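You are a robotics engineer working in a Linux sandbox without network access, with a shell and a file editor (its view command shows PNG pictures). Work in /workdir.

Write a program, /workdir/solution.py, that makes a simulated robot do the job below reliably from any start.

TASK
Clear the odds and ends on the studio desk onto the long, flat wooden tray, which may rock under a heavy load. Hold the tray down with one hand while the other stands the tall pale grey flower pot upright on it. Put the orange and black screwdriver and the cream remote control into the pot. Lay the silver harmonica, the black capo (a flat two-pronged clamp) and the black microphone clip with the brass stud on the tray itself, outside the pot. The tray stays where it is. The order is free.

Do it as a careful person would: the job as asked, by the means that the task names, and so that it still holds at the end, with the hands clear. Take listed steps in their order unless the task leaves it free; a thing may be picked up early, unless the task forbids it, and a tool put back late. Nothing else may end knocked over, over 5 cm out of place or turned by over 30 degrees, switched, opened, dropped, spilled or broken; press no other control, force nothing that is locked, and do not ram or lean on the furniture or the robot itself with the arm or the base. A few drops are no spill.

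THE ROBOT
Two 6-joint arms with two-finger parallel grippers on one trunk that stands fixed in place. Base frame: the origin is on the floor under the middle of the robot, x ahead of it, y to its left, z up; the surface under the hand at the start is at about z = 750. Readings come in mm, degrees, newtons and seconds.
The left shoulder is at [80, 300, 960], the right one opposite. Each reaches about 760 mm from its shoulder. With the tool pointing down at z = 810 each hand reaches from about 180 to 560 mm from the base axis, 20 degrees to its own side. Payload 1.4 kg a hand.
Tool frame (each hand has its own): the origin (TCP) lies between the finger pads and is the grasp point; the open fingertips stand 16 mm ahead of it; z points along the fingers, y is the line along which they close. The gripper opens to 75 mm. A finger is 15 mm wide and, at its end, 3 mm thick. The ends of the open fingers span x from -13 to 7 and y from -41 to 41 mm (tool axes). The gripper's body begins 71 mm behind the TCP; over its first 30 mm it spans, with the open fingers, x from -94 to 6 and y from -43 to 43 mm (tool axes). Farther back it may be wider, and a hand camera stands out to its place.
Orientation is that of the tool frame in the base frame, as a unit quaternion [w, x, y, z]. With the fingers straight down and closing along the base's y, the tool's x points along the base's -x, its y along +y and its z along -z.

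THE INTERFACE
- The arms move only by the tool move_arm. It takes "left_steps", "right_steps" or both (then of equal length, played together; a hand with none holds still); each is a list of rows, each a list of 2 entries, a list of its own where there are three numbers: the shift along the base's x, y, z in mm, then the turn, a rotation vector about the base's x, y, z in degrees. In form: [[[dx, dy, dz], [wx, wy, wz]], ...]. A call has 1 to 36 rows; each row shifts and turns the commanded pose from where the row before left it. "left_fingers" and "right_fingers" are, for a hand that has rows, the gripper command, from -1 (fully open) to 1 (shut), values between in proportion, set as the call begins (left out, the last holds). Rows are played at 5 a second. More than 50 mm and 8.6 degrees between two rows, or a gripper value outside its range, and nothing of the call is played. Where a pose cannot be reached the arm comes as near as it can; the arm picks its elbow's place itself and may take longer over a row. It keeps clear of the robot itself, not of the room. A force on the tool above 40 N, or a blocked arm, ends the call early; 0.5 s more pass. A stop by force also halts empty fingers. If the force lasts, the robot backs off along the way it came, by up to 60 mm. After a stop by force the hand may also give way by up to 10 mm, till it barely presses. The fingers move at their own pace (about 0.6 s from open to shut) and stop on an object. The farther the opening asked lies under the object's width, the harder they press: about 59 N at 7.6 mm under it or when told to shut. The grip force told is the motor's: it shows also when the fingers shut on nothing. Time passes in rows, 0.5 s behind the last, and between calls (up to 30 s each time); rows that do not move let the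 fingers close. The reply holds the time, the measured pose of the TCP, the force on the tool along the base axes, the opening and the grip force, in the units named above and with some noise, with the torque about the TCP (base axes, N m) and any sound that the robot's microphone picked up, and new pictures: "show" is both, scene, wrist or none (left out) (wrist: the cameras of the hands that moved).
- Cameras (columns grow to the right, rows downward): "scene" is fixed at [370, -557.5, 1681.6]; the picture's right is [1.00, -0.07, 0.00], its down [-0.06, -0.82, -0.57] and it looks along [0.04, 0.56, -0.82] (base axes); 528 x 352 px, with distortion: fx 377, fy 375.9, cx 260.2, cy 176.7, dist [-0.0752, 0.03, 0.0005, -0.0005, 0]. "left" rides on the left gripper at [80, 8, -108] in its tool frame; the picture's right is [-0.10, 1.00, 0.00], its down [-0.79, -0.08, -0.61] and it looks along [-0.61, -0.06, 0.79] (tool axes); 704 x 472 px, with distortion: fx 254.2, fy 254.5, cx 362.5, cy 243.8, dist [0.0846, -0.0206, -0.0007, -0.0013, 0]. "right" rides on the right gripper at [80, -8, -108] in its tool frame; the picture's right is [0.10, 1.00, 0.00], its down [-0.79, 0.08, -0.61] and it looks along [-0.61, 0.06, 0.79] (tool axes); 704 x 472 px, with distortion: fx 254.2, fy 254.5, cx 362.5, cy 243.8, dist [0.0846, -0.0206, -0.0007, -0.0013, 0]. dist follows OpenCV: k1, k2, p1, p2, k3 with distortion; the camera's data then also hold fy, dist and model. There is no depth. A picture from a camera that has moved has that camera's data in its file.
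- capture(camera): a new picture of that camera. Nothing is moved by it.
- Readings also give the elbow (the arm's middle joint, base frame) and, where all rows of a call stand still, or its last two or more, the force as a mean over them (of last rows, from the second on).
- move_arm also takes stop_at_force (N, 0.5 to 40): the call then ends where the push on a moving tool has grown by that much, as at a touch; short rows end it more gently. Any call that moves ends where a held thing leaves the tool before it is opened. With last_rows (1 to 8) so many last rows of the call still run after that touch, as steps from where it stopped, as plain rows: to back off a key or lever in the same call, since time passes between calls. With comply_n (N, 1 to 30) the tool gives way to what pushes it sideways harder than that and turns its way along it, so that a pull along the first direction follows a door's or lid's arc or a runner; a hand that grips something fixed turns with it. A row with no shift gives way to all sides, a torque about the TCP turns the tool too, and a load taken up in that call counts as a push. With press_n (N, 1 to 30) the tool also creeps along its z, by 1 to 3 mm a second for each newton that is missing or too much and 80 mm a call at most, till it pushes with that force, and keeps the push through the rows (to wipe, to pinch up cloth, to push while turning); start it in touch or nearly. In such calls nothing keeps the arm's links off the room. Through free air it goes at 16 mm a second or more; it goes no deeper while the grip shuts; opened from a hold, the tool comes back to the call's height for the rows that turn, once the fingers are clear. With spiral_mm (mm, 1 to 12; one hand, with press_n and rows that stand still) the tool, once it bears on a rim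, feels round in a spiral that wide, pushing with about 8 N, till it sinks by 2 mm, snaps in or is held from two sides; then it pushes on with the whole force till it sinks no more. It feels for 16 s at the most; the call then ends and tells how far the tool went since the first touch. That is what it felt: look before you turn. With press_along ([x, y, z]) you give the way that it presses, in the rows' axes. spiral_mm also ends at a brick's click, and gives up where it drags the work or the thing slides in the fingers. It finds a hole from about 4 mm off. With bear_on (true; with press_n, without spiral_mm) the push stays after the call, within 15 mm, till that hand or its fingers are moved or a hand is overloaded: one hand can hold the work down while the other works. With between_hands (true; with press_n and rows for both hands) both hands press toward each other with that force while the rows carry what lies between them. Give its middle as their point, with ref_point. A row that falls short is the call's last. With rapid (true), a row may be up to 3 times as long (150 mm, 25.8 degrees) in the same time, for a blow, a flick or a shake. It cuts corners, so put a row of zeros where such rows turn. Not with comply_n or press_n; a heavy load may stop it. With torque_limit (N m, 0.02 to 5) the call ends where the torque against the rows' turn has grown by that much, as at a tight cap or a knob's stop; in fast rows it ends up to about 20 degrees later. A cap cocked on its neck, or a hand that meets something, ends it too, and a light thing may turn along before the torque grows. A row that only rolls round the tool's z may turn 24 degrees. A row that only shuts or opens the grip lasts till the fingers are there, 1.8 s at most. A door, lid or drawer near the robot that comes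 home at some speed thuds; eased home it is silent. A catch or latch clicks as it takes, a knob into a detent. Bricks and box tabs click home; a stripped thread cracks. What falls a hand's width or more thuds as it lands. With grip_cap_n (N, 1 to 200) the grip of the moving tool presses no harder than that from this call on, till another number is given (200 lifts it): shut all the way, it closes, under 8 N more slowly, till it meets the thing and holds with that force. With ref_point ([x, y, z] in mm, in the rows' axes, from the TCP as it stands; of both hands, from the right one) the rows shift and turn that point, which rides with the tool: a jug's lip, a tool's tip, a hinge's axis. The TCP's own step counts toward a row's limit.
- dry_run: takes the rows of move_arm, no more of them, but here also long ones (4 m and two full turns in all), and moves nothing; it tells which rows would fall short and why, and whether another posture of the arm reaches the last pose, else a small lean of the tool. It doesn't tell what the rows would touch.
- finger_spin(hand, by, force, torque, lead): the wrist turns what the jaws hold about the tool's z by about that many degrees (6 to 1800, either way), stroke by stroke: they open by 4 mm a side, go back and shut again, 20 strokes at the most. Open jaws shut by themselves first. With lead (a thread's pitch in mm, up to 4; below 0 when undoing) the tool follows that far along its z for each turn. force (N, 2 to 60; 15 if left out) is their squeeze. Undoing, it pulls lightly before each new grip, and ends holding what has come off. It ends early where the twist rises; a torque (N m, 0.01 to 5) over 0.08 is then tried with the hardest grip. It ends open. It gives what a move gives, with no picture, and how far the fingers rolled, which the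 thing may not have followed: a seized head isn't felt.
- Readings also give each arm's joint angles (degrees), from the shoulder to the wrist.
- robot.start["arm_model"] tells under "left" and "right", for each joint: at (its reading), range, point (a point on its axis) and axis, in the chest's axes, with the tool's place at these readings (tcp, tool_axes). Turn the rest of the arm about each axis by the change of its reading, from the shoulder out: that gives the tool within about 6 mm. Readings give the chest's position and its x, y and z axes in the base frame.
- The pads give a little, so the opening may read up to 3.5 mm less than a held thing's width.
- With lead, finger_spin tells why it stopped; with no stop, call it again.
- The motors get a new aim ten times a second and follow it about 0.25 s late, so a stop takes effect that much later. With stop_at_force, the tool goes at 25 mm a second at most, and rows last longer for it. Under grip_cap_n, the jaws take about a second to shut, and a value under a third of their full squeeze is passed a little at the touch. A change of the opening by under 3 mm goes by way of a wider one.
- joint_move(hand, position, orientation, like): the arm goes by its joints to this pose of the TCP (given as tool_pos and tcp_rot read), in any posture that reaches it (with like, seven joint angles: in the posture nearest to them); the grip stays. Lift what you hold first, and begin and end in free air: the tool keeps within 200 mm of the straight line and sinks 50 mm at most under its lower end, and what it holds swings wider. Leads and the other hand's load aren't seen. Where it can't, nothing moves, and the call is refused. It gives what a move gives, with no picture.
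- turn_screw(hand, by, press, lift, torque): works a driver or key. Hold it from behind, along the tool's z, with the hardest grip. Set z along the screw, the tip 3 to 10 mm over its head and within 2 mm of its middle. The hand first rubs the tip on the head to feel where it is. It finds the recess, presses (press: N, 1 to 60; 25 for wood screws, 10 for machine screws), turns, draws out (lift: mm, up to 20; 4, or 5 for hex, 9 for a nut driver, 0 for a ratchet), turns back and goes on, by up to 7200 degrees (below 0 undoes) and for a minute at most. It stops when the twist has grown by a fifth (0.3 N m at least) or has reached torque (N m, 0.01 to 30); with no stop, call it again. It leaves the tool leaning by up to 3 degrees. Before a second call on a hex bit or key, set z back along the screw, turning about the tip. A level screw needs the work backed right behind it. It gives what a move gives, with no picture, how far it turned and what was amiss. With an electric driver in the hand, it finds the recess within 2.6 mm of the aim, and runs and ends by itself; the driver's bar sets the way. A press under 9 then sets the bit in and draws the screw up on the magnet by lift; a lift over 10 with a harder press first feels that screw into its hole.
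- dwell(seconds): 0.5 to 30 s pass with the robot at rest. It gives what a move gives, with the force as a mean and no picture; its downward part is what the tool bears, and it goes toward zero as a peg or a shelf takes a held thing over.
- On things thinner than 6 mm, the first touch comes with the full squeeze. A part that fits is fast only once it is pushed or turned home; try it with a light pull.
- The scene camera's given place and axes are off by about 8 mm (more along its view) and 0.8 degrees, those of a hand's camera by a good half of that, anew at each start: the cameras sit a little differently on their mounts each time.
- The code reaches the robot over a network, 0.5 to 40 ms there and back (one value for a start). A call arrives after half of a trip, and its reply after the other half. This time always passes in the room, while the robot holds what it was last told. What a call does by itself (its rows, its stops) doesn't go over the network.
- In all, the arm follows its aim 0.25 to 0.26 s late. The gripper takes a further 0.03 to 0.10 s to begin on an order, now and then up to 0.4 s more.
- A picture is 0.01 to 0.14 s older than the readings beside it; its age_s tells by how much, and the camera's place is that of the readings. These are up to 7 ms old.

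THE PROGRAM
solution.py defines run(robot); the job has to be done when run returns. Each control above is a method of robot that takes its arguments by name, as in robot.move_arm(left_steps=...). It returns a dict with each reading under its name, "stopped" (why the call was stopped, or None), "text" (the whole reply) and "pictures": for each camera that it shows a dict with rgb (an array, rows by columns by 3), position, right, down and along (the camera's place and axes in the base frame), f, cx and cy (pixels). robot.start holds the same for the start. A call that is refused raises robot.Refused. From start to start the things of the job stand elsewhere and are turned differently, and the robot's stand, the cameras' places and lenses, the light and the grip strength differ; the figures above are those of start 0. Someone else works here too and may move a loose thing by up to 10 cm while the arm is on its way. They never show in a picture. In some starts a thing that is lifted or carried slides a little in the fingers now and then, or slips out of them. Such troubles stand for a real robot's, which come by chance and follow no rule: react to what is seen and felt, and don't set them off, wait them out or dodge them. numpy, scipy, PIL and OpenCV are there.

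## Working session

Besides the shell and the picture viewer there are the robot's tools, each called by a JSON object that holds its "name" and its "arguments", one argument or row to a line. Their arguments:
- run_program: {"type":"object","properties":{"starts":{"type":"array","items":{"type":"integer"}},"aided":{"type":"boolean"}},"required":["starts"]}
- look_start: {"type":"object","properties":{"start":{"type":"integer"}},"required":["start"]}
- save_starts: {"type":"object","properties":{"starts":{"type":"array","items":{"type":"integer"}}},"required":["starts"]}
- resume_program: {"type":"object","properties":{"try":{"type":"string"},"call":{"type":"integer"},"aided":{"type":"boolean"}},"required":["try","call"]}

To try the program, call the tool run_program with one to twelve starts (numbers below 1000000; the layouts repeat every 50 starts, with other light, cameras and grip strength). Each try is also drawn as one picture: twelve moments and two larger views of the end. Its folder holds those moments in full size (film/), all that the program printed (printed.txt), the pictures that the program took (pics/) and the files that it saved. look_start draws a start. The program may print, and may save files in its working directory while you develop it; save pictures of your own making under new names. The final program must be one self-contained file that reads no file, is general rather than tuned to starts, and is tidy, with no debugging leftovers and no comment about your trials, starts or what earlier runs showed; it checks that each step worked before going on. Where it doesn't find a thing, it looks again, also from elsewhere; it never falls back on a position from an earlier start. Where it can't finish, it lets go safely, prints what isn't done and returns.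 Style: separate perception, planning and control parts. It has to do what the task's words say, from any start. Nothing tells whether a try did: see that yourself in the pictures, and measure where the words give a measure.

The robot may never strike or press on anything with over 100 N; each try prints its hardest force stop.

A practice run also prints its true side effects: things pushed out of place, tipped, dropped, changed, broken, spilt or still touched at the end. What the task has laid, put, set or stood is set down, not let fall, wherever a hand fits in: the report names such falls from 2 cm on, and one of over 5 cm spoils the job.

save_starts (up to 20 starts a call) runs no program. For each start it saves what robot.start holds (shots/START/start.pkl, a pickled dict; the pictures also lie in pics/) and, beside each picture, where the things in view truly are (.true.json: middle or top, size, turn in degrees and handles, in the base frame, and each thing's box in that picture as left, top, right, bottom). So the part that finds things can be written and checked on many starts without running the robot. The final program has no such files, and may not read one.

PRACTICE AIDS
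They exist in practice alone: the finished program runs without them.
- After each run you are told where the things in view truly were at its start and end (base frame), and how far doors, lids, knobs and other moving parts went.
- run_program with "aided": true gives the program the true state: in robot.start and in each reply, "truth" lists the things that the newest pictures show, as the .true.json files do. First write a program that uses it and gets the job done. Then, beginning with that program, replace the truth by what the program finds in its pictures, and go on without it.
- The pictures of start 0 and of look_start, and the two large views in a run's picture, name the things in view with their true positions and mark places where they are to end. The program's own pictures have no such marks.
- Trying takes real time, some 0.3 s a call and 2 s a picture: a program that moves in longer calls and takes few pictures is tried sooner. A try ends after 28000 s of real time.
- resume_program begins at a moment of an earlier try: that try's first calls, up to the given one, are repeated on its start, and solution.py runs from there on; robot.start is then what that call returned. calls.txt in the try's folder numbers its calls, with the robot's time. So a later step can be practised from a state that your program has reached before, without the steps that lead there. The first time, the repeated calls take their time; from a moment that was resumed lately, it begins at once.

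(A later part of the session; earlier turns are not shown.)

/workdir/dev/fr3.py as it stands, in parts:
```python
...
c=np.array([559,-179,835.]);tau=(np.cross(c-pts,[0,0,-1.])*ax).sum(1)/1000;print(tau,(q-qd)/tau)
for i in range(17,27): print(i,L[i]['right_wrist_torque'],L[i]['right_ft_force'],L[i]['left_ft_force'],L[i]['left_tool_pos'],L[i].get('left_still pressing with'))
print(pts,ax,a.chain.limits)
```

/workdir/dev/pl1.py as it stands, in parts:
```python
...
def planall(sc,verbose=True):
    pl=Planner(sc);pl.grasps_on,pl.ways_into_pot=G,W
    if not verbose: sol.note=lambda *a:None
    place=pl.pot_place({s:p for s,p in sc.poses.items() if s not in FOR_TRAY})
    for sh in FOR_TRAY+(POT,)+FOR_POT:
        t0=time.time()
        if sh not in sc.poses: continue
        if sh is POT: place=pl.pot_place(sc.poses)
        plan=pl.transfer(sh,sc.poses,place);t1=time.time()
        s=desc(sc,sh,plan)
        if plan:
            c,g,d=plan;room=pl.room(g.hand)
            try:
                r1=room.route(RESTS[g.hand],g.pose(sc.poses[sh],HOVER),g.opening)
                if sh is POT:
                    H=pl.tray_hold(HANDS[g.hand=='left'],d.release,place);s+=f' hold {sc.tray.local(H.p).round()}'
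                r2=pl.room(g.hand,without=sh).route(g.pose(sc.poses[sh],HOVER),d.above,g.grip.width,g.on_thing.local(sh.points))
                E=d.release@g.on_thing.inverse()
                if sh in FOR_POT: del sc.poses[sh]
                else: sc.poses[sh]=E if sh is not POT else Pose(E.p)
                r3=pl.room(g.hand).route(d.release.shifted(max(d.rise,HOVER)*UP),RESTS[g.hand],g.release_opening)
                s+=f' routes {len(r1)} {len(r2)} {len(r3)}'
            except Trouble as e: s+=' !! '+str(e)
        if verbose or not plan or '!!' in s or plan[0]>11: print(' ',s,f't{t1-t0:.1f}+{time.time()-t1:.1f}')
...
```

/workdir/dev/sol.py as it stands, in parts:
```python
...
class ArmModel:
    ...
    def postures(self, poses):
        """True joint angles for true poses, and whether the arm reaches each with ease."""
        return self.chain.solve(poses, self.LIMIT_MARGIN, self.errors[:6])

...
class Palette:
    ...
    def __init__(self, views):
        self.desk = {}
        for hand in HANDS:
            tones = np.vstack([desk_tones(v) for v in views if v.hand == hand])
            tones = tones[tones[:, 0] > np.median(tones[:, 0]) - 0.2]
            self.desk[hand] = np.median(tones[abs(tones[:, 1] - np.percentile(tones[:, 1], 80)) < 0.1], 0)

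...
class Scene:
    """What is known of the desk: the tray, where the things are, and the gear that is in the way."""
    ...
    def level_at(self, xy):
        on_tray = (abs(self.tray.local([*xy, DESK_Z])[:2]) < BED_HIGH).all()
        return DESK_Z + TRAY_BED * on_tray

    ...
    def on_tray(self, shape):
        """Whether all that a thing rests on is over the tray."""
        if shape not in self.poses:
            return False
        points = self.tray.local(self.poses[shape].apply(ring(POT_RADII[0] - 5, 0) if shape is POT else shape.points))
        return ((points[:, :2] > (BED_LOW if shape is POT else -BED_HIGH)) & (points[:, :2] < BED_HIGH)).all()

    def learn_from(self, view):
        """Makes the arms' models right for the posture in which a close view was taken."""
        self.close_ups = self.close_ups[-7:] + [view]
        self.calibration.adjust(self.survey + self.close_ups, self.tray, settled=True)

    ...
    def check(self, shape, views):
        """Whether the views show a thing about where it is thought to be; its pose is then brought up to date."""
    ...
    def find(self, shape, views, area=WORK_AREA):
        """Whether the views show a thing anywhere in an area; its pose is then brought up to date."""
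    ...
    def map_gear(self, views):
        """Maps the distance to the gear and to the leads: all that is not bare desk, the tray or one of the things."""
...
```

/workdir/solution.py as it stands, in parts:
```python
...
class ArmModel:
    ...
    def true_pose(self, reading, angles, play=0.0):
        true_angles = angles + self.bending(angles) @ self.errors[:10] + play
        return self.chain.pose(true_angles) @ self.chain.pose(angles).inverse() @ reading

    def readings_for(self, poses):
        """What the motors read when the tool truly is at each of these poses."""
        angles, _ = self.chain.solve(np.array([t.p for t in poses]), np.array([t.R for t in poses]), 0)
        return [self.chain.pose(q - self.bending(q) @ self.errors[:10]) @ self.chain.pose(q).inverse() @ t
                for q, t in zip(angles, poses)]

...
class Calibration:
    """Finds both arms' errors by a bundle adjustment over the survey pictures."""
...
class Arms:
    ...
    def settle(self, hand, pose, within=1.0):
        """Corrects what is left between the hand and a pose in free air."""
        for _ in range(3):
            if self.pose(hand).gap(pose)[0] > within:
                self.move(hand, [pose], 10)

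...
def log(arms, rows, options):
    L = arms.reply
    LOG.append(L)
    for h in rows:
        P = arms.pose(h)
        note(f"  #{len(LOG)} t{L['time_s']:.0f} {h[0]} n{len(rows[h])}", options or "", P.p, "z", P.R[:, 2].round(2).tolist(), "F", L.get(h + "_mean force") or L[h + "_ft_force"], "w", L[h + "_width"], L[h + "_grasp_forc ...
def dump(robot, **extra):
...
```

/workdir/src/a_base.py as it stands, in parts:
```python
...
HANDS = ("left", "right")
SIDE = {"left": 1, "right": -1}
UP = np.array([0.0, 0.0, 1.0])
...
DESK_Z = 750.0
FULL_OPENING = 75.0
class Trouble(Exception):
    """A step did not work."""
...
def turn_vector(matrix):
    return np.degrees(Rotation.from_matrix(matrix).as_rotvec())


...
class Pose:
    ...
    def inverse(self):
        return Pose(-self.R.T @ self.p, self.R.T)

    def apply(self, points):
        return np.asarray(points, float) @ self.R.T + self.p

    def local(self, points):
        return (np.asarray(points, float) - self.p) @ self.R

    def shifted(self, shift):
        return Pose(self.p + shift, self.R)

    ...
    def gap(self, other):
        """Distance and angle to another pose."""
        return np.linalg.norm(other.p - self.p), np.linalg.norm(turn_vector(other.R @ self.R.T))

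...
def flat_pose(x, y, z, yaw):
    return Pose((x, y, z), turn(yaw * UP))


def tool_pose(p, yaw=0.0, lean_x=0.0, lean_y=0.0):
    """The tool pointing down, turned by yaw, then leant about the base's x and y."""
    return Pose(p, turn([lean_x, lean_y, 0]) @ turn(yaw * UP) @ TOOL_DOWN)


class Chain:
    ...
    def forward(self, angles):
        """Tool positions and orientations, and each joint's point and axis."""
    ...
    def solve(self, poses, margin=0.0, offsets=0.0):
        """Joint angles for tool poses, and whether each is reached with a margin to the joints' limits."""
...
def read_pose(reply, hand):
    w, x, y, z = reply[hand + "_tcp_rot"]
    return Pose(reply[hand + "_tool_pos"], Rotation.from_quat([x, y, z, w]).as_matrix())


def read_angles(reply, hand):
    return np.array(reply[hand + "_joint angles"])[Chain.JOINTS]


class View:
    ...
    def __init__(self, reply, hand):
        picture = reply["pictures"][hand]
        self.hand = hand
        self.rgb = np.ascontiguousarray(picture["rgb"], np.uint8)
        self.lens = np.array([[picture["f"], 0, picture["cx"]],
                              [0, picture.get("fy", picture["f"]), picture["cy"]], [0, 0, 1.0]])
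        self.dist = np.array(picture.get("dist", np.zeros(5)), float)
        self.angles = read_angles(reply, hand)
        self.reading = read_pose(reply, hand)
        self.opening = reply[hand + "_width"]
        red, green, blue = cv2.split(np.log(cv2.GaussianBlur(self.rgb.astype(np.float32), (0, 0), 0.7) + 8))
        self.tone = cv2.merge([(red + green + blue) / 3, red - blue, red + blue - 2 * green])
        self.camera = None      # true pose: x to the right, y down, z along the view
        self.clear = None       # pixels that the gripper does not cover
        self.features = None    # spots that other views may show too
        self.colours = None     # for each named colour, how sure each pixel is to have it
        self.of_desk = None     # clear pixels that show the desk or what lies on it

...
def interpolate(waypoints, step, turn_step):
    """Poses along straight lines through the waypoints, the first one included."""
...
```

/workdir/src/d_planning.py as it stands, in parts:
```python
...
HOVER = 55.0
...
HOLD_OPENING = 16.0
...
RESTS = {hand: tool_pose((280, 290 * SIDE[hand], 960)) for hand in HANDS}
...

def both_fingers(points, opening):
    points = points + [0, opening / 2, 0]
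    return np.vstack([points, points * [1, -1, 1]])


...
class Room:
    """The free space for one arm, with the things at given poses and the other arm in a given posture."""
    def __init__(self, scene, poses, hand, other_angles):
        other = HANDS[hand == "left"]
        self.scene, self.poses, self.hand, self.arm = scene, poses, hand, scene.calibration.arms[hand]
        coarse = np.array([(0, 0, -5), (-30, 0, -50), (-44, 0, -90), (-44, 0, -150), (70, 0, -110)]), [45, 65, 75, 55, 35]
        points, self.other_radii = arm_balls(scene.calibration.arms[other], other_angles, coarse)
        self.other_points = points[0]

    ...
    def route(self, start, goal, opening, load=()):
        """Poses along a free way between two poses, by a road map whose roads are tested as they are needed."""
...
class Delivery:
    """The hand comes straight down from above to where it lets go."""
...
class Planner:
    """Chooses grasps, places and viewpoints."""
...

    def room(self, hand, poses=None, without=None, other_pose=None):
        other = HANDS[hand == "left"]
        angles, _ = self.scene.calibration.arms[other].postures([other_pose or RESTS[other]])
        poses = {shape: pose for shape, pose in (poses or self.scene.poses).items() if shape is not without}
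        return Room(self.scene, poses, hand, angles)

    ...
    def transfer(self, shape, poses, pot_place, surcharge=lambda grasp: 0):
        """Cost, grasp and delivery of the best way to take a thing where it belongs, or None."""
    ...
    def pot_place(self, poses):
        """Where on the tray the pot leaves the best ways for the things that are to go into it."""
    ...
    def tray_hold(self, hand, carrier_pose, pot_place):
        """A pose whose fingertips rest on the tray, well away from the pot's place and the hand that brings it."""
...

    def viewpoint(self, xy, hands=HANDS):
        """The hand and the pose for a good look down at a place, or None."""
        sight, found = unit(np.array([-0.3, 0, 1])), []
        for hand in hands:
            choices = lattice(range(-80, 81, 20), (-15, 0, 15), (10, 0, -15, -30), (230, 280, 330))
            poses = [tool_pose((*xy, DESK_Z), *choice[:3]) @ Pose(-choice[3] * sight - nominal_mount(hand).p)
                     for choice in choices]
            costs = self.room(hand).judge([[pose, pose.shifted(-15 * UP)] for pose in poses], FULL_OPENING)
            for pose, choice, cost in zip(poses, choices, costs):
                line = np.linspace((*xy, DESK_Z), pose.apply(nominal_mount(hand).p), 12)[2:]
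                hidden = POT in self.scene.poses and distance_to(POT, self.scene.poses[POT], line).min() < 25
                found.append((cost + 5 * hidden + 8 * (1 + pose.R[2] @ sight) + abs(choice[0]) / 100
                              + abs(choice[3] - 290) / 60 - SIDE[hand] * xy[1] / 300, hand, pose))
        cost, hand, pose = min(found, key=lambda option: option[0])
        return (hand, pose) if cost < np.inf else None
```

```bash
cd /workdir && cat > src/e_control.py <<'EOF'


# =============================================================================
# Control
# =============================================================================

class Arms:
    """Moves the hands through true poses, making up for the joints' friction and for their sag under a load."""

    FRICTION_LAG = np.array([0.2, 0.55, 0.32, 0.25, 0.2, 0.25])
    STIFFNESS = np.array([1400, 1400, 1400, 175, 175, 175])    # N mm per degree
    ROWS_PER_CALL = 34
    STILL = [[0, 0, 0], [0, 0, 0]]

    def __init__(self, robot, calibration):
        self.robot, self.calibration = robot, calibration
        self.reply = robot.start
        self.lead = {hand: np.zeros(6) for hand in HANDS}
        self.weight = {hand: 0.0 for hand in HANDS}
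        self.load_centre = {hand: np.zeros(3) for hand in HANDS}

    def pose(self, hand):
        return self.calibration.arms[hand].true_pose(read_pose(self.reply, hand), read_angles(self.reply, hand))

    def opening(self, hand):
        return self.reply[hand + "_width"]

    def holding(self, hand):
        return self.opening(hand) > 2 and self.reply[hand + "_grasp_force"] > 15

    def bearing_down(self, hand):
        return bool(self.reply.get(hand + "_still pressing with"))

    def view(self, hand):
        """A picture from where the hand stands."""
        if hand not in (self.reply.get("pictures") or ()):
            self.play({hand: [self.STILL]}, show="wrist")
        return self.calibration.view(self.reply, hand)

    def rows(self, hand, waypoints, step, weight):
        """Rows through the waypoints, on which the hand gradually takes up or gives up its load's weight."""
        arm = self.calibration.arms[hand]
        path = interpolate([read_pose(self.reply, hand)] + arm.readings_for(waypoints), step, min(6.5, step / 2))
        angles, _ = arm.chain.solve(path)
        leads = [self.lead[hand]]
        for change in np.diff(angles, axis=0):
            leads.append(np.clip(leads[-1] + 2.3 * change, -self.FRICTION_LAG, self.FRICTION_LAG))
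        weights = np.linspace(self.weight[hand], self.weight[hand] if weight is None else weight, len(path))
        p, R, points, axes = arm.chain.forward(angles)
        levers = (axes * np.cross((p + R @ self.load_centre[hand])[:, None] - points, UP)).sum(2)
        aims = [arm.chain.pose(q + extra) @ arm.chain.pose(q).inverse() @ pose
                for q, extra, pose in zip(angles, leads + weights[:, None] * levers / self.STIFFNESS, path)]
        aims = interpolate(aims, 48, 8.3)
        self.lead[hand], self.weight[hand] = leads[-1], weights[-1]
        return [[(b.p - a.p).tolist(), turn_vector(b.R @ a.R.T).tolist()] for a, b in zip(aims, aims[1:])]

    def play(self, rows, show="none", **options):
        """Plays rows for one hand or both.  A stop is a trouble, unless a touch was asked for."""
        count = max(len(own) for own in rows.values())
        for first in range(0, count, self.ROWS_PER_CALL):
            last = min(count, first + self.ROWS_PER_CALL)
            rest = [self.STILL] * 2 if last == count and show != "none" else []
            steps = {hand + "_steps": (own + [self.STILL] * count)[first:last] + rest for hand, own in rows.items()}
            self.reply = self.robot.move_arm(**steps, **options, show=show if rest else "none")
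            log(self, rows, options)  #DBG
            for hand in HANDS:
                self.weight[hand] *= self.holding(hand)
            if self.reply["stopped"] and "stop_at_force" in options:
                return
            if self.reply["stopped"]:
                raise Trouble(f"a move was stopped ({self.reply['stopped']})")

    def move_both(self, poses, **options):
        self.play({hand: self.rows(hand, [pose], 35, None) for hand, pose in poses.items()}, **options)

    def move(self, hand, waypoints, step=35, weight=None, **options):
        self.play({hand: self.rows(hand, waypoints, step, weight)}, **options)
        note("      err", self.pose(hand).p - waypoints[-1].p, round(self.pose(hand).gap(waypoints[-1])[1], 1))  #DBG

    def settle(self, hand, pose, within):
        """Corrects what is left between the hand and a pose in free air."""
        for _ in range(3):
            if self.pose(hand).gap(pose)[0] > within:
                self.move(hand, [pose], 8)

    def lower(self, hand, pose):
        """Lowers the hand through a pose until it lags behind its aim: it, or what it holds, then rests on something."""
        depth = 0.0
        while depth < 12:
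            aim = pose.shifted(-(depth + 5) * UP)
            self.move(hand, [aim], 3)
            if self.pose(hand).p[2] > aim.p[2] + 2.5:
                return
            depth += 4
        raise Trouble(f"the {hand} hand met nothing where the tray should be")

    def set_opening(self, hand, opening):
        if abs(self.opening(hand) - opening) > 1.5:
            self.play({hand: [self.STILL] * 5}, **{hand + "_fingers": 1 - 2 * opening / FULL_OPENING})

    def bear_down(self, hand, force):
        self.play({hand: [self.STILL] * 5}, press_n=force, press_along=[0, 0, -1], bear_on=True)


# Places and angles (yaw, lean about x, lean about y) from which the left hand looks the desk over.
SURVEY = [((370, 290, 975), (0, 0, 0)), ((440, 300, 985), (-50, -10, -10)), ((530, 270, 990), (0, 0, -25)),
          ((520, 130, 990), (-25, -10, -25)), ((470, 140, 990), (45, 0, -15)), ((390, 130, 985), (0, 0, -8))]
ORDER = (*FOR_TRAY, POT, *FOR_POT)
POT_WEIGHT, HOLD_FORCE = 6.5, 6.0
LAST_LOOK = 40.0


class Worker:
    """Does the job thing by thing, and checks each step by sight or by feel."""

    def __init__(self, robot):
        self.mishaps = (Trouble, robot.Refused)
        self.calibration = Calibration(robot.start)
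        self.arms = Arms(robot, self.calibration)
        self.scene = self.planner = self.pot_place = None
        self.in_pot = set()
        self.last_seen = {}         # where to begin the search for a lost thing
        self.held = None            # shape, grasp and former pose of what is in a hand
        self.failed_grasps = []

    # ---- getting about

    def travel(self, hand, goal, step=35, **options):
        load = self.held[1].on_thing.local(self.held[0].points) if self.held and self.held[1].hand == hand else ()
        room = self.planner.room(hand, self.scene.poses, other_pose=self.arms.pose(OTHER[hand]))
        self.arms.move(hand, room.route(self.arms.pose(hand), goal, self.arms.opening(hand), load), step, **options)

    def park(self, hand):
        if self.arms.pose(hand).gap(RESTS[hand])[0] > 25:
            self.travel(hand, RESTS[hand])
        self.arms.set_opening(hand, FULL_OPENING)

    # ---- looking

    def survey(self):
        views = [self.arms.view(hand) for hand in HANDS]
        for i, (place, angles) in enumerate(SURVEY):
            mirrored = np.multiply(SURVEY[-i], [(1, -1, 1), (-1, -1, 1)])
            self.arms.move_both({"left": tool_pose(place, *angles), "right": tool_pose(mirrored[0], *mirrored[1])},
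                                show="wrist")
            views += [self.arms.view(hand) for hand in HANDS]
        self.arms.move_both(RESTS, show="wrist")
        views += [self.arms.view(hand) for hand in HANDS]
        self.scene = Scene(self.calibration, views)
        self.planner = Planner(self.scene)
        if any([self.search(shape) for shape in ORDER if shape not in self.scene.poses]):
            self.scene.map_gear(views)
        self.pot_place = self.planner.pot_place({shape: pose for shape, pose in self.scene.poses.items()
                                                 if shape not in FOR_TRAY})

    def look_at(self, xy):
        """Views of a place: one, or none if no hand gets there."""
        viewpoint = self.planner.viewpoint(xy)
        if not viewpoint:
            return []
        hand, pose = viewpoint
        self.park(OTHER[hand])
        self.travel(hand, pose)
        self.arms.set_opening(hand, FULL_OPENING)
        return [self.arms.view(hand)]

    def search(self, shape):
        """Looks for a thing round its last place, then all over the desk; tells whether it was found."""
        note("search", shape.name)  #DBG
        tours = [self.scene.tray.p[:2] + [(-20, 300), (120, 250), (120, 50), (-20, 100), (-20, -130), (130, -170), (-20, -330)]]
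        if shape in self.last_seen:
            tours.insert(0, self.last_seen[shape][:2] + [(0, 0), (0, 90), (0, -90)])
        for tour in tours:
            views = []
            for xy in tour:
                views += self.look_at(xy)
                if views and self.scene.find(shape, views, (xy - 170, xy + 170)):
                    return True
        return False

    def still_there(self, shape, view):
        """Whether a view shows a thing where it was; if not, the scene has its new pose or has lost it."""
        before = self.scene.poses[shape]
        self.last_seen[shape] = before.p
        if not self.scene.check(shape, [view]):
            self.scene.find(shape, [view], (before.p[:2] - 170, before.p[:2] + 170))
            return False
        distance, angle = before.gap(self.scene.poses[shape])
        return distance < 7 and angle < 7

    # ---- one thing

    def approach(self, shape):
        """Brings an open hand over a thing, following it if it has been moved; returns the plan for it."""
        def surcharge(grasp):
            return sum(1 + (failed.hand == grasp.hand) for failed in self.failed_grasps if failed.grip is grasp.grip)

        for _ in range(5):
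            if shape not in self.scene.poses and not self.search(shape):
                raise Trouble("it is nowhere to be seen")
            plan = self.planner.transfer(shape, self.scene.poses, self.pot_place, surcharge)
            planned(self, shape, plan)  #DBG
            if not plan:
                raise Trouble("no hand can take it from where it is")
            _, grasp, delivery = plan
            self.park(OTHER[grasp.hand])
            self.arms.set_opening(grasp.hand, grasp.opening)
            self.travel(grasp.hand, grasp.pose(self.scene.poses[shape], HOVER), show="wrist")
            view = self.arms.view(grasp.hand)
            self.scene.learn_from(view)
            if self.still_there(shape, view):
                return grasp, delivery
        raise Trouble("it does not stay in one place")

    def grip(self, shape, grasp):
        arms, hand = self.arms, grasp.hand
        arms.move(hand, [grasp.pose(self.scene.poses[shape], LAST_LOOK)], 8, show="wrist")
        if not self.still_there(shape, arms.view(hand)):
            raise Trouble("it was moved away under the hand")
        pose = self.scene.poses[shape]
        arms.settle(hand, grasp.pose(pose, LAST_LOOK - 4), 2)
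        arms.move(hand, [grasp.pose(pose, 12)], 6)
        arms.move(hand, [grasp.pose(pose, -1)], 4)
        self.failed_grasps.append(grasp)
        if arms.pose(hand).p[2] > grasp.pose(pose).p[2] + 4.5:
            raise Trouble("the fingers did not get down beside it")
        arms.set_opening(hand, 0)
        if not arms.holding(hand) or abs(arms.opening(hand) - grasp.grip.width) > 5:
            width = arms.opening(hand)
            arms.set_opening(hand, grasp.opening)
            raise Trouble(f"the fingers closed to {width:.0f} mm instead of {grasp.grip.width:.0f}")
        self.failed_grasps.pop()
        self.held = shape, grasp, self.scene.poses.pop(shape)

    def check_grip(self):
        if not self.arms.holding(self.held[1].hand):
            raise Trouble("it slipped out of the fingers")

    def carry(self, delivery):
        shape, grasp, pose = self.held
        arms, hand = self.arms, grasp.hand
        if shape is POT:
            arms.load_centre[hand] = grasp.on_thing.local(0.45 * POT_HEIGHT * UP)
            arms.move(hand, [arms.pose(hand)] * 5, weight=POT_WEIGHT)
        arms.move(hand, [grasp.pose(pose, HOVER)], 7)
        self.check_grip()
        peek(self)  #DBG
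        self.travel(hand, delivery.above, 10 if shape is POT else 35)
        arms.settle(hand, delivery.above, 4)
        peek(self)  #DBG
        self.check_grip()

    def let_go(self, delivery):
        shape, grasp, _ = self.held
        self.check_grip()
        peek(self)  #DBG
        laid = self.arms.pose(grasp.hand) @ grasp.on_thing.inverse()
        self.arms.set_opening(grasp.hand, grasp.release_opening)
        self.held, self.last_seen[shape] = None, laid.p
        self.arms.move(grasp.hand, [delivery.clear], 10, show="wrist")
        return flat_pose(*laid.p[:2], self.scene.level_at(laid.p[:2]), laid.yaw * (shape is not POT))

    def set_down(self, delivery):
        shape, grasp, _ = self.held
        self.arms.move(grasp.hand, [delivery.release.shifted(15 * UP)], 6)
        if shape is POT:
            self.arms.move(grasp.hand, [delivery.release], 1, weight=0)
        self.arms.lower(grasp.hand, delivery.release)
        self.scene.poses[shape] = self.let_go(delivery)

    def hold_tray(self, hand, carrier_pose):
        pose = self.planner.tray_hold(hand, carrier_pose, self.pot_place)
        self.arms.set_opening(hand, HOLD_OPENING)
        self.travel(hand, pose.shifted(HOVER * UP))
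        self.arms.move(hand, [pose.shifted(12 * UP)], 8)
        self.arms.lower(hand, pose)
        if self.arms.pose(hand).p[2] > pose.p[2] + 8:
            raise Trouble("something lies where the tray is to be held")
        self.arms.bear_down(hand, HOLD_FORCE)

    def lay_on_tray(self, shape):
        grasp, delivery = self.approach(shape)
        self.grip(shape, grasp)
        self.carry(delivery)
        self.set_down(delivery)
        self.still_there(shape, self.arms.view(grasp.hand))

    def stand_on_tray(self, shape):
        self.pot_place = self.planner.pot_place(self.scene.poses)
        grasp, delivery = self.approach(shape)
        helper = OTHER[grasp.hand]
        self.hold_tray(helper, delivery.release)
        self.grip(shape, grasp)
        self.carry(delivery)
        if not self.arms.bearing_down(helper):
            self.arms.bear_down(helper, HOLD_FORCE)
        self.set_down(delivery)
        self.clear_hands()
        self.scene.check(shape, [self.arms.view(hand) for hand in HANDS])
        self.pot_place = self.scene.poses[POT].p

    def put_in_pot(self, shape):
        grasp, delivery = self.approach(shape)
        self.grip(shape, grasp)
        self.carry(delivery)
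        self.still_there(POT, self.arms.view(OTHER[grasp.hand]))
        self.arms.move(grasp.hand, [delivery.release.shifted(min(45, delivery.rise) * UP)], 12)
        self.arms.move(grasp.hand, [delivery.release], 5, stop_at_force=6)
        self.let_go(delivery)
        self.in_pot.add(shape)
        self.travel(grasp.hand, tool_pose(self.pot_place + (45, 0, 235), 0, 0, 15), show="wrist")

    def clear_hands(self):
        for hand in HANDS:
            pose = self.arms.pose(hand)
            if pose.p[2] < DESK_Z + HOVER:
                self.arms.move(hand, [pose.shifted((HOVER + 10) * UP)], 10)
        for hand in HANDS:
            self.park(hand)

    def recover(self):
        if self.held:
            shape, grasp, pose = self.held
            if self.arms.holding(grasp.hand):
                back = Delivery(grasp.pose(pose), HOVER, 0)
                self.travel(grasp.hand, back.above, 10)
                self.set_down(back)
            else:
                self.last_seen[shape] = (self.arms.pose(grasp.hand) @ grasp.on_thing.inverse()).p
                self.held = None
                self.arms.move(grasp.hand, [self.arms.pose(grasp.hand).shifted(40 * UP)], 10)
        self.clear_hands()

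    def done(self, shape):
        return shape in self.in_pot if shape in FOR_POT else self.scene.on_tray(shape)

    def work(self):
        for shape in ORDER:
            step = self.lay_on_tray if shape in FOR_TRAY else self.stand_on_tray if shape is POT else self.put_in_pot
            for _ in range(3):
                if not self.done(shape):
                    try:
                        step(shape)
                    except self.mishaps as trouble:
                        print(f"The {shape.name}: {trouble}.")
                        note("TROUBLE", trouble)  #DBG
                        self.recover()
        self.clear_hands()


def run(robot):
    worker = Worker(robot)
    try:
        worker.survey()
        worker.work()
    finally:
        dump(robot, worker)  #DBG
EOF
python - <<'EOF'
s=open('/workdir/src/d_planning.py').read()
s=s.replace('''        other = HANDS[hand == "left"]
        self.scene, self.poses''','''        self.scene, self.poses''').replace("scene.calibration.arms[other], other_angles","scene.calibration.arms[OTHER[hand]], other_angles")
s=s.replace('''    def room(self, hand, poses=None, without=None, other_pose=None):
        other = HANDS[hand == "left"]
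        angles, _ = self.scene.calibration.arms[other].postures([other_pose or RESTS[other]])
        poses = {shape: pose for shape, pose in (poses or self.scene.poses).items() if shape is not without}
        return Room(self.scene, poses, hand, angles)''','''    def room(self, hand, poses, without=None, other_pose=None):
        angles, _ = self.scene.calibration.arms[OTHER[hand]].postures([other_pose or RESTS[OTHER[hand]]])
        return Room(self.scene, {shape: pose for shape, pose in poses.items() if shape is not without}, hand, angles)''')
s=s.replace("self.room(hand).judge","self.room(hand, self.scene.poses).judge").replace("def viewpoint(self, xy, hands=HANDS)","def viewpoint(self, xy)").replace("for hand in hands:","for hand in HANDS:")
open('/workdir/src/d_planning.py','w').write(s)
s=open('/workdir/src/a_base.py').read()
s=s.replace('''SIDE = {''','''OTHER = {"left": "right", "right": "left"}
SIDE = {''')
open('/workdir/src/a_base.py','w').write(s)
s=open('/workdir/dev/pl1.py').read()
s=s.replace("pl.room(g.hand)","pl.room(g.hand,sc.poses)").replace("pl.room(g.hand,without","pl.room(g.hand,sc.poses,without")
open('/workdir/dev/pl1.py','w').write(s)
EOF
cat > dev/dbg.txt <<'EOF'

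import pickle, time, traceback
np.set_printoptions(precision=1, suppress=True, linewidth=200)
LOG, NOTES, TRUTH, ERRS = [], [], {}, []
TN = {"tray": "keyboard tray", "screwdriver": "cross screwdriver"}
def note(*a):
    NOTES.append(" ".join(str(x) for x in a))
def log(arms, rows, options):
    L = arms.reply
    if not LOG:
        TRUTH.update({t["name"]: dict(t, n=0) for t in arms.robot.start.get("truth", [])})
    LOG.append(L)
    ERRS.append({h: arms.calibration.arms[h].errors.copy() for h in HANDS})
    if L.get("pictures"):
        TRUTH.update({t["name"]: dict(t, n=len(LOG)) for t in L.get("truth", [])})
    for h in rows:
        P = arms.pose(h)
        note(f"  #{len(LOG)} t{L['time_s']:.0f} {h[0]} n{len(rows[h])}", {k[-7:]: np.round(v, 2).tolist() for k, v in options.items()} or "", P.p, "F", L.get(h + "_mean force") or L[h + "_ft_force"], "w", L[h + "_width"], L[h + "_grasp_force"], "pic" if L.get("pictures") else "", (L["stopped"] or "")[:110], *[f"{k}={v}" for k, v in L.items() if "sound" in k or "heard" in k or "pressing" in k])
def true_of(scene, shape):
    t, y = TRUTH.get(TN.get(shape.name, shape.name)), TRUTH.get("keyboard tray")
    if not t:
        return None, None
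    M = scene.tray @ flat_pose(*y["centre"][:2], 750, y["yaw"]).inverse()
    return M @ flat_pose(*t["centre"][:2], t["foot_top_z"][0], t["yaw"] + 90 * (shape.name == REMOTE.name)), t
def seen(scene, shape, pose, match):
    P, t = true_of(scene, shape)
    note("   seen", shape.name, pose.p, round(pose.yaw), f"q{match:.2f}", *(["off", pose.p - P.p, round((pose.yaw - P.yaw + 90) % 180 - 90), "tilt", t["tilt"], "@", t["n"]] if P else []))
def planned(w, shape, plan):
    if not plan:
        return note("PLAN", shape.name, "none")
    c, g, d = plan
    P, E = g.pose(w.scene.poses[shape]), d.release @ g.on_thing.inverse()
    note(f"PLAN {shape.name} c{c:.1f} {g.hand} grip{shape.grips.index(g.grip)} op{g.opening:.0f}", P.p, "z", P.R[:, 2].round(2).tolist(), "->", w.scene.tray.local(E.p).round(), d.release.p, d.release.R[:, 2].round(2).tolist())
def peek(w):
    if not TRUTH:
        return
    shape, g, _ = w.held
    w.arms.view(g.hand)
    P, t = true_of(w.scene, shape)
    E = w.arms.pose(g.hand) @ g.on_thing.inverse()
    note("   peek true-model", np.r_[P.p[:2], t["centre"][2]] - E.apply(shape.height / 2 * UP), "yaw", round((P.yaw - E.yaw + 90) % 180 - 90), "tilt", t["tilt"], round(np.degrees(np.arccos(E.R[2, 2]))), "foot", t["foot_top_z"][0], round(E.apply(shape.points)[:, 2].min()), "@", t["n"])
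def dump(robot, w):
    note(traceback.format_exc()[-1500:], "cpu", round(time.process_time()))
    open("notes.txt", "w").write("\n".join(NOTES) + "\n")
    sc = w.scene
    extra = dict(mounts={h: (a.finger_mount.p, a.finger_mount.R) for h, a in w.calibration.arms.items()}, errs=ERRS)
    if sc:
        extra.update(tray=(sc.tray.p, sc.tray.R), edge=(sc.front_edge.p, sc.front_edge.R), desk=sc.palette.desk, gear=sc.gear_distance.astype(np.float32), lead=sc.lead_distance.astype(np.float32))
    pickle.dump(dict(log=[robot.start] + LOG, **extra), open("log.pkl", "wb"))
EOF
cat > build.sh <<'EOF'
cd /workdir
if [ "$1" = final ]; then cat src/*.py | grep -v '#DBG' > solution.py; else cat src/*.py dev/dbg.txt $1 > solution.py; fi
python -c "import solution" 
EOF
sh build.sh; df -h /workdir | tail -1
```

```text
/dev/vda        252G  2.7G   79G   4% /
```

{"name": "run_program", "arguments": {
  "starts": [0],
  "aided": true
}}

```text
start 0: the program crashed; ended at 279 s after 106 calls; force stops 0; side effects: sill pot tipped; picture: runs/009_start0/film.png
truly, at the start (base frame, mm): capo middle [524.0, -48.0, 756.0], turned -90.0 degrees; keyboard tray middle [400.0, -10.0, 757.0], turned -90.0 degrees; flower pot middle [570.0, -170.0, 843.0], turned -90.0 degrees; cross screwdriver middle [530.0, 100.0, 765.0], turned -90.0 degrees; remote control middle [351.0, -301.0, 755.0], turned -3.0 degrees; harmonica middle [335.0, 269.0, 760.0], turned -90.0 degrees; microphone clip middle [528.0, 252.0, 765.0], turned -96.0 degrees; stop key middle [421.0, -323.0, 779.0], slid to -0.0 (shut 0.0, open 3.0); play key middle [421.0, -351.0, 779.0], slid to -0.0 (shut 0.0, open 3.0); fifth c mini keyboard key middle [381.0, 320.0, 767.0], turned to -0.0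 degrees (shut 0.0, open 3.0); fourth a sharp mini keyboard key middle [398.0, 347.0, 773.0], turned to -0.0 degrees (shut 0.0, open 3.0); fourth b mini keyboard key middle [379.0, 338.0, 767.0], turned to -0.0 degrees (shut 0.0, open 3.0); fourth g sharp mini keyboard key middle [399.0, 365.0, 773.0], turned to -0.0 degrees (shut 0.0, open 3.0); solo key middle [472.0, -323.0, 779.0], slid to -0.0 (shut 0.0, open 3.0); fourth a mini keyboard key middle [376.0, 357.0, 767.0], turned to -0.0 degrees (shut 0.0, open 3.0); record key middle [421.0, -379.0, 779.0], slid to -0.0 (shut 0.0, open 3.0)
truly, at the end (base frame, mm): capo middle [530.0, -48.0, 756.0], turned -92.0 degrees; keyboard tray middle [397.0, -8.0, 757.0], turned -90.0 degrees; flower pot middle [423.0, -220.0, 826.0], turned 123.0 degrees; cross screwdriver middle [530.0, 100.0, 765.0], turned -90.0 degrees; remote control middle [351.0, -301.0, 755.0], turned -3.0 degrees; harmonica middle [411.0, 171.0, 768.0], turned -1.0 degrees; microphone clip middle [400.0, 100.0, 773.0], turned -98.0 degrees; transport controller master fader middle [493.0, -291.0, 784.0], slid to 67.5 (shut 0.0, open 90.0); mark key middle [523.0, -323.0, 779.0], slid to -0.0 (shut 0.0, open 3.0); solo key middle [472.0, -323.0, 779.0], slid to -0.0 (shut 0.0, open 3.0); loop key middle [523.0, -351.0, 779.0], slid to -0.0 (shut 0.0, open 3.0); arm key middle [472.0, -351.0, 779.0], slid to -0.0 (shut 0.0, open 3.0); desk preamp gain knob middle [710.0, -215.0, 792.0], turned to 0.0 degrees (shut 0.0, open 270.0); transport controller middle [465.0, -335.0, 763.0], turned -90.0 degrees; stop key middle [421.0, -323.0, 779.0], slid to -0.0 (shut 0.0, open 3.0); click key middle [523.0, -379.0, 779.0], slid to -0.0 (shut 0.0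, open 3.0)
truly, parts that move: stop key slides from 0 (shut) to 3 (open) mm: -0 at the start, -0 to -0 on the way, -0 at the end; play key slides from 0 (shut) to 3 (open) mm: -0 at the start, -0 to -0 on the way, -0 at the end; fifth c mini keyboard key turns from 0 (shut) to 3 (open) degrees: -0 at the start, -0 to -0 on the way, -0 at the end; fourth a sharp mini keyboard key turns from 0 (shut) to 3 (open) degrees: -0 at the start, -0 to -0 on the way, -0 at the end; fourth b mini keyboard key turns from 0 (shut) to 3 (open) degrees: -0 at the start, -0 to -0 on the way, -0 at the end; fourth g sharp mini keyboard key turns from 0 (shut) to 3 (open) degrees: -0 at the start, -0 to -0 on the way, -0 at the end; solo key slides from 0 (shut) to 3 (open) mm: -0 at the start, -0 to -0 on the way, -0 at the end; fourth a mini keyboard key turns from 0 (shut) to 3 (open) degrees: -0 at the start, -0 to -0 on the way, -0 at the end
The capo: the fingers did not get down beside it.
The capo: the fingers did not get down beside it.
The capo: the fingers did not get down beside it.
The flower pot: there is no free way for the right hand.
Traceback (most recent call last):
  File "solution.py", line 1702, in work
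    step(shape)
    ~~~~^^^^^^^
  File "solution.py", line 1649, in stand_on_tray
    grasp, delivery = self.approach(shape)
                      ~~~~~~~~~~~~~^^^^^^^
  File "solution.py", line 1567, in approach
    self.travel(grasp.hand, grasp.pose(self.scene.poses[shape], HOVER), show="wrist")
    ~~~~~~~~~~~^^^^^^^^^^^^^^^^^^^^^^^^^^^^^^^^^^^^^^^^^^^^^^^^^^^^^^^^^^^^^^^^^^^^^^
  File "solution.py", line 1490, in travel
    self.arms.move(hand, room.route(self.arms.pose(hand), goal, self.arms.opening(hand), load), step, **options)
                         ~~~~~~~~~~^^^^^^^^^^^^^^^^^^^^^^^^^^^^^^^^^^^^^^^^^^^^^^^^^^^^^^^^^^^
  File "solution.py", line 1157, in route
    raise Trouble(f"there is no free way for the {self.hand} hand")
<run_path>.Trouble: there is no free way for the right hand

During handling of the above exception, another exception occurred:

Traceback (most recent call last):
  File "solution.py", line 1714, in run
    worker.work()
    ~~~~~~~~~~~^^
  File "solution.py", line 1706, in work
    self.recover()
    ~~~~~~~~~~~~^^
  File "solution.py", line 1691, in recover
    self.clear_hands()
    ~~~~~~~~~~~~~~~~^^
  File "solution.py", line 1678, in clear_hands
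    self.park(hand)
    ~~~~~~~~~^^^^^^
  File "solution.py", line 1494, in park
    self.travel(hand, RESTS[hand])
    ~~~~~~~~~~~^^^^^^^^^^^^^^^^^^^
  File "solution.py", line 1490, in travel
    self.arms.move(hand, room.route(self.arms.pose(hand), goal, self.arms.opening(hand), load), step, **options)
                         ~~~~~~~~~~^^^^^^^^^^^^^^^^^^^^^^^^^^^^^^^^^^^^^^^^^^^^^^^^^^^^^^^^^^^
  File "solution.py", line 1157, in route
    raise Trouble(f"there is no free way for the {self.hand} hand")
<run_path>.Trouble: there is no free way for the right hand
```

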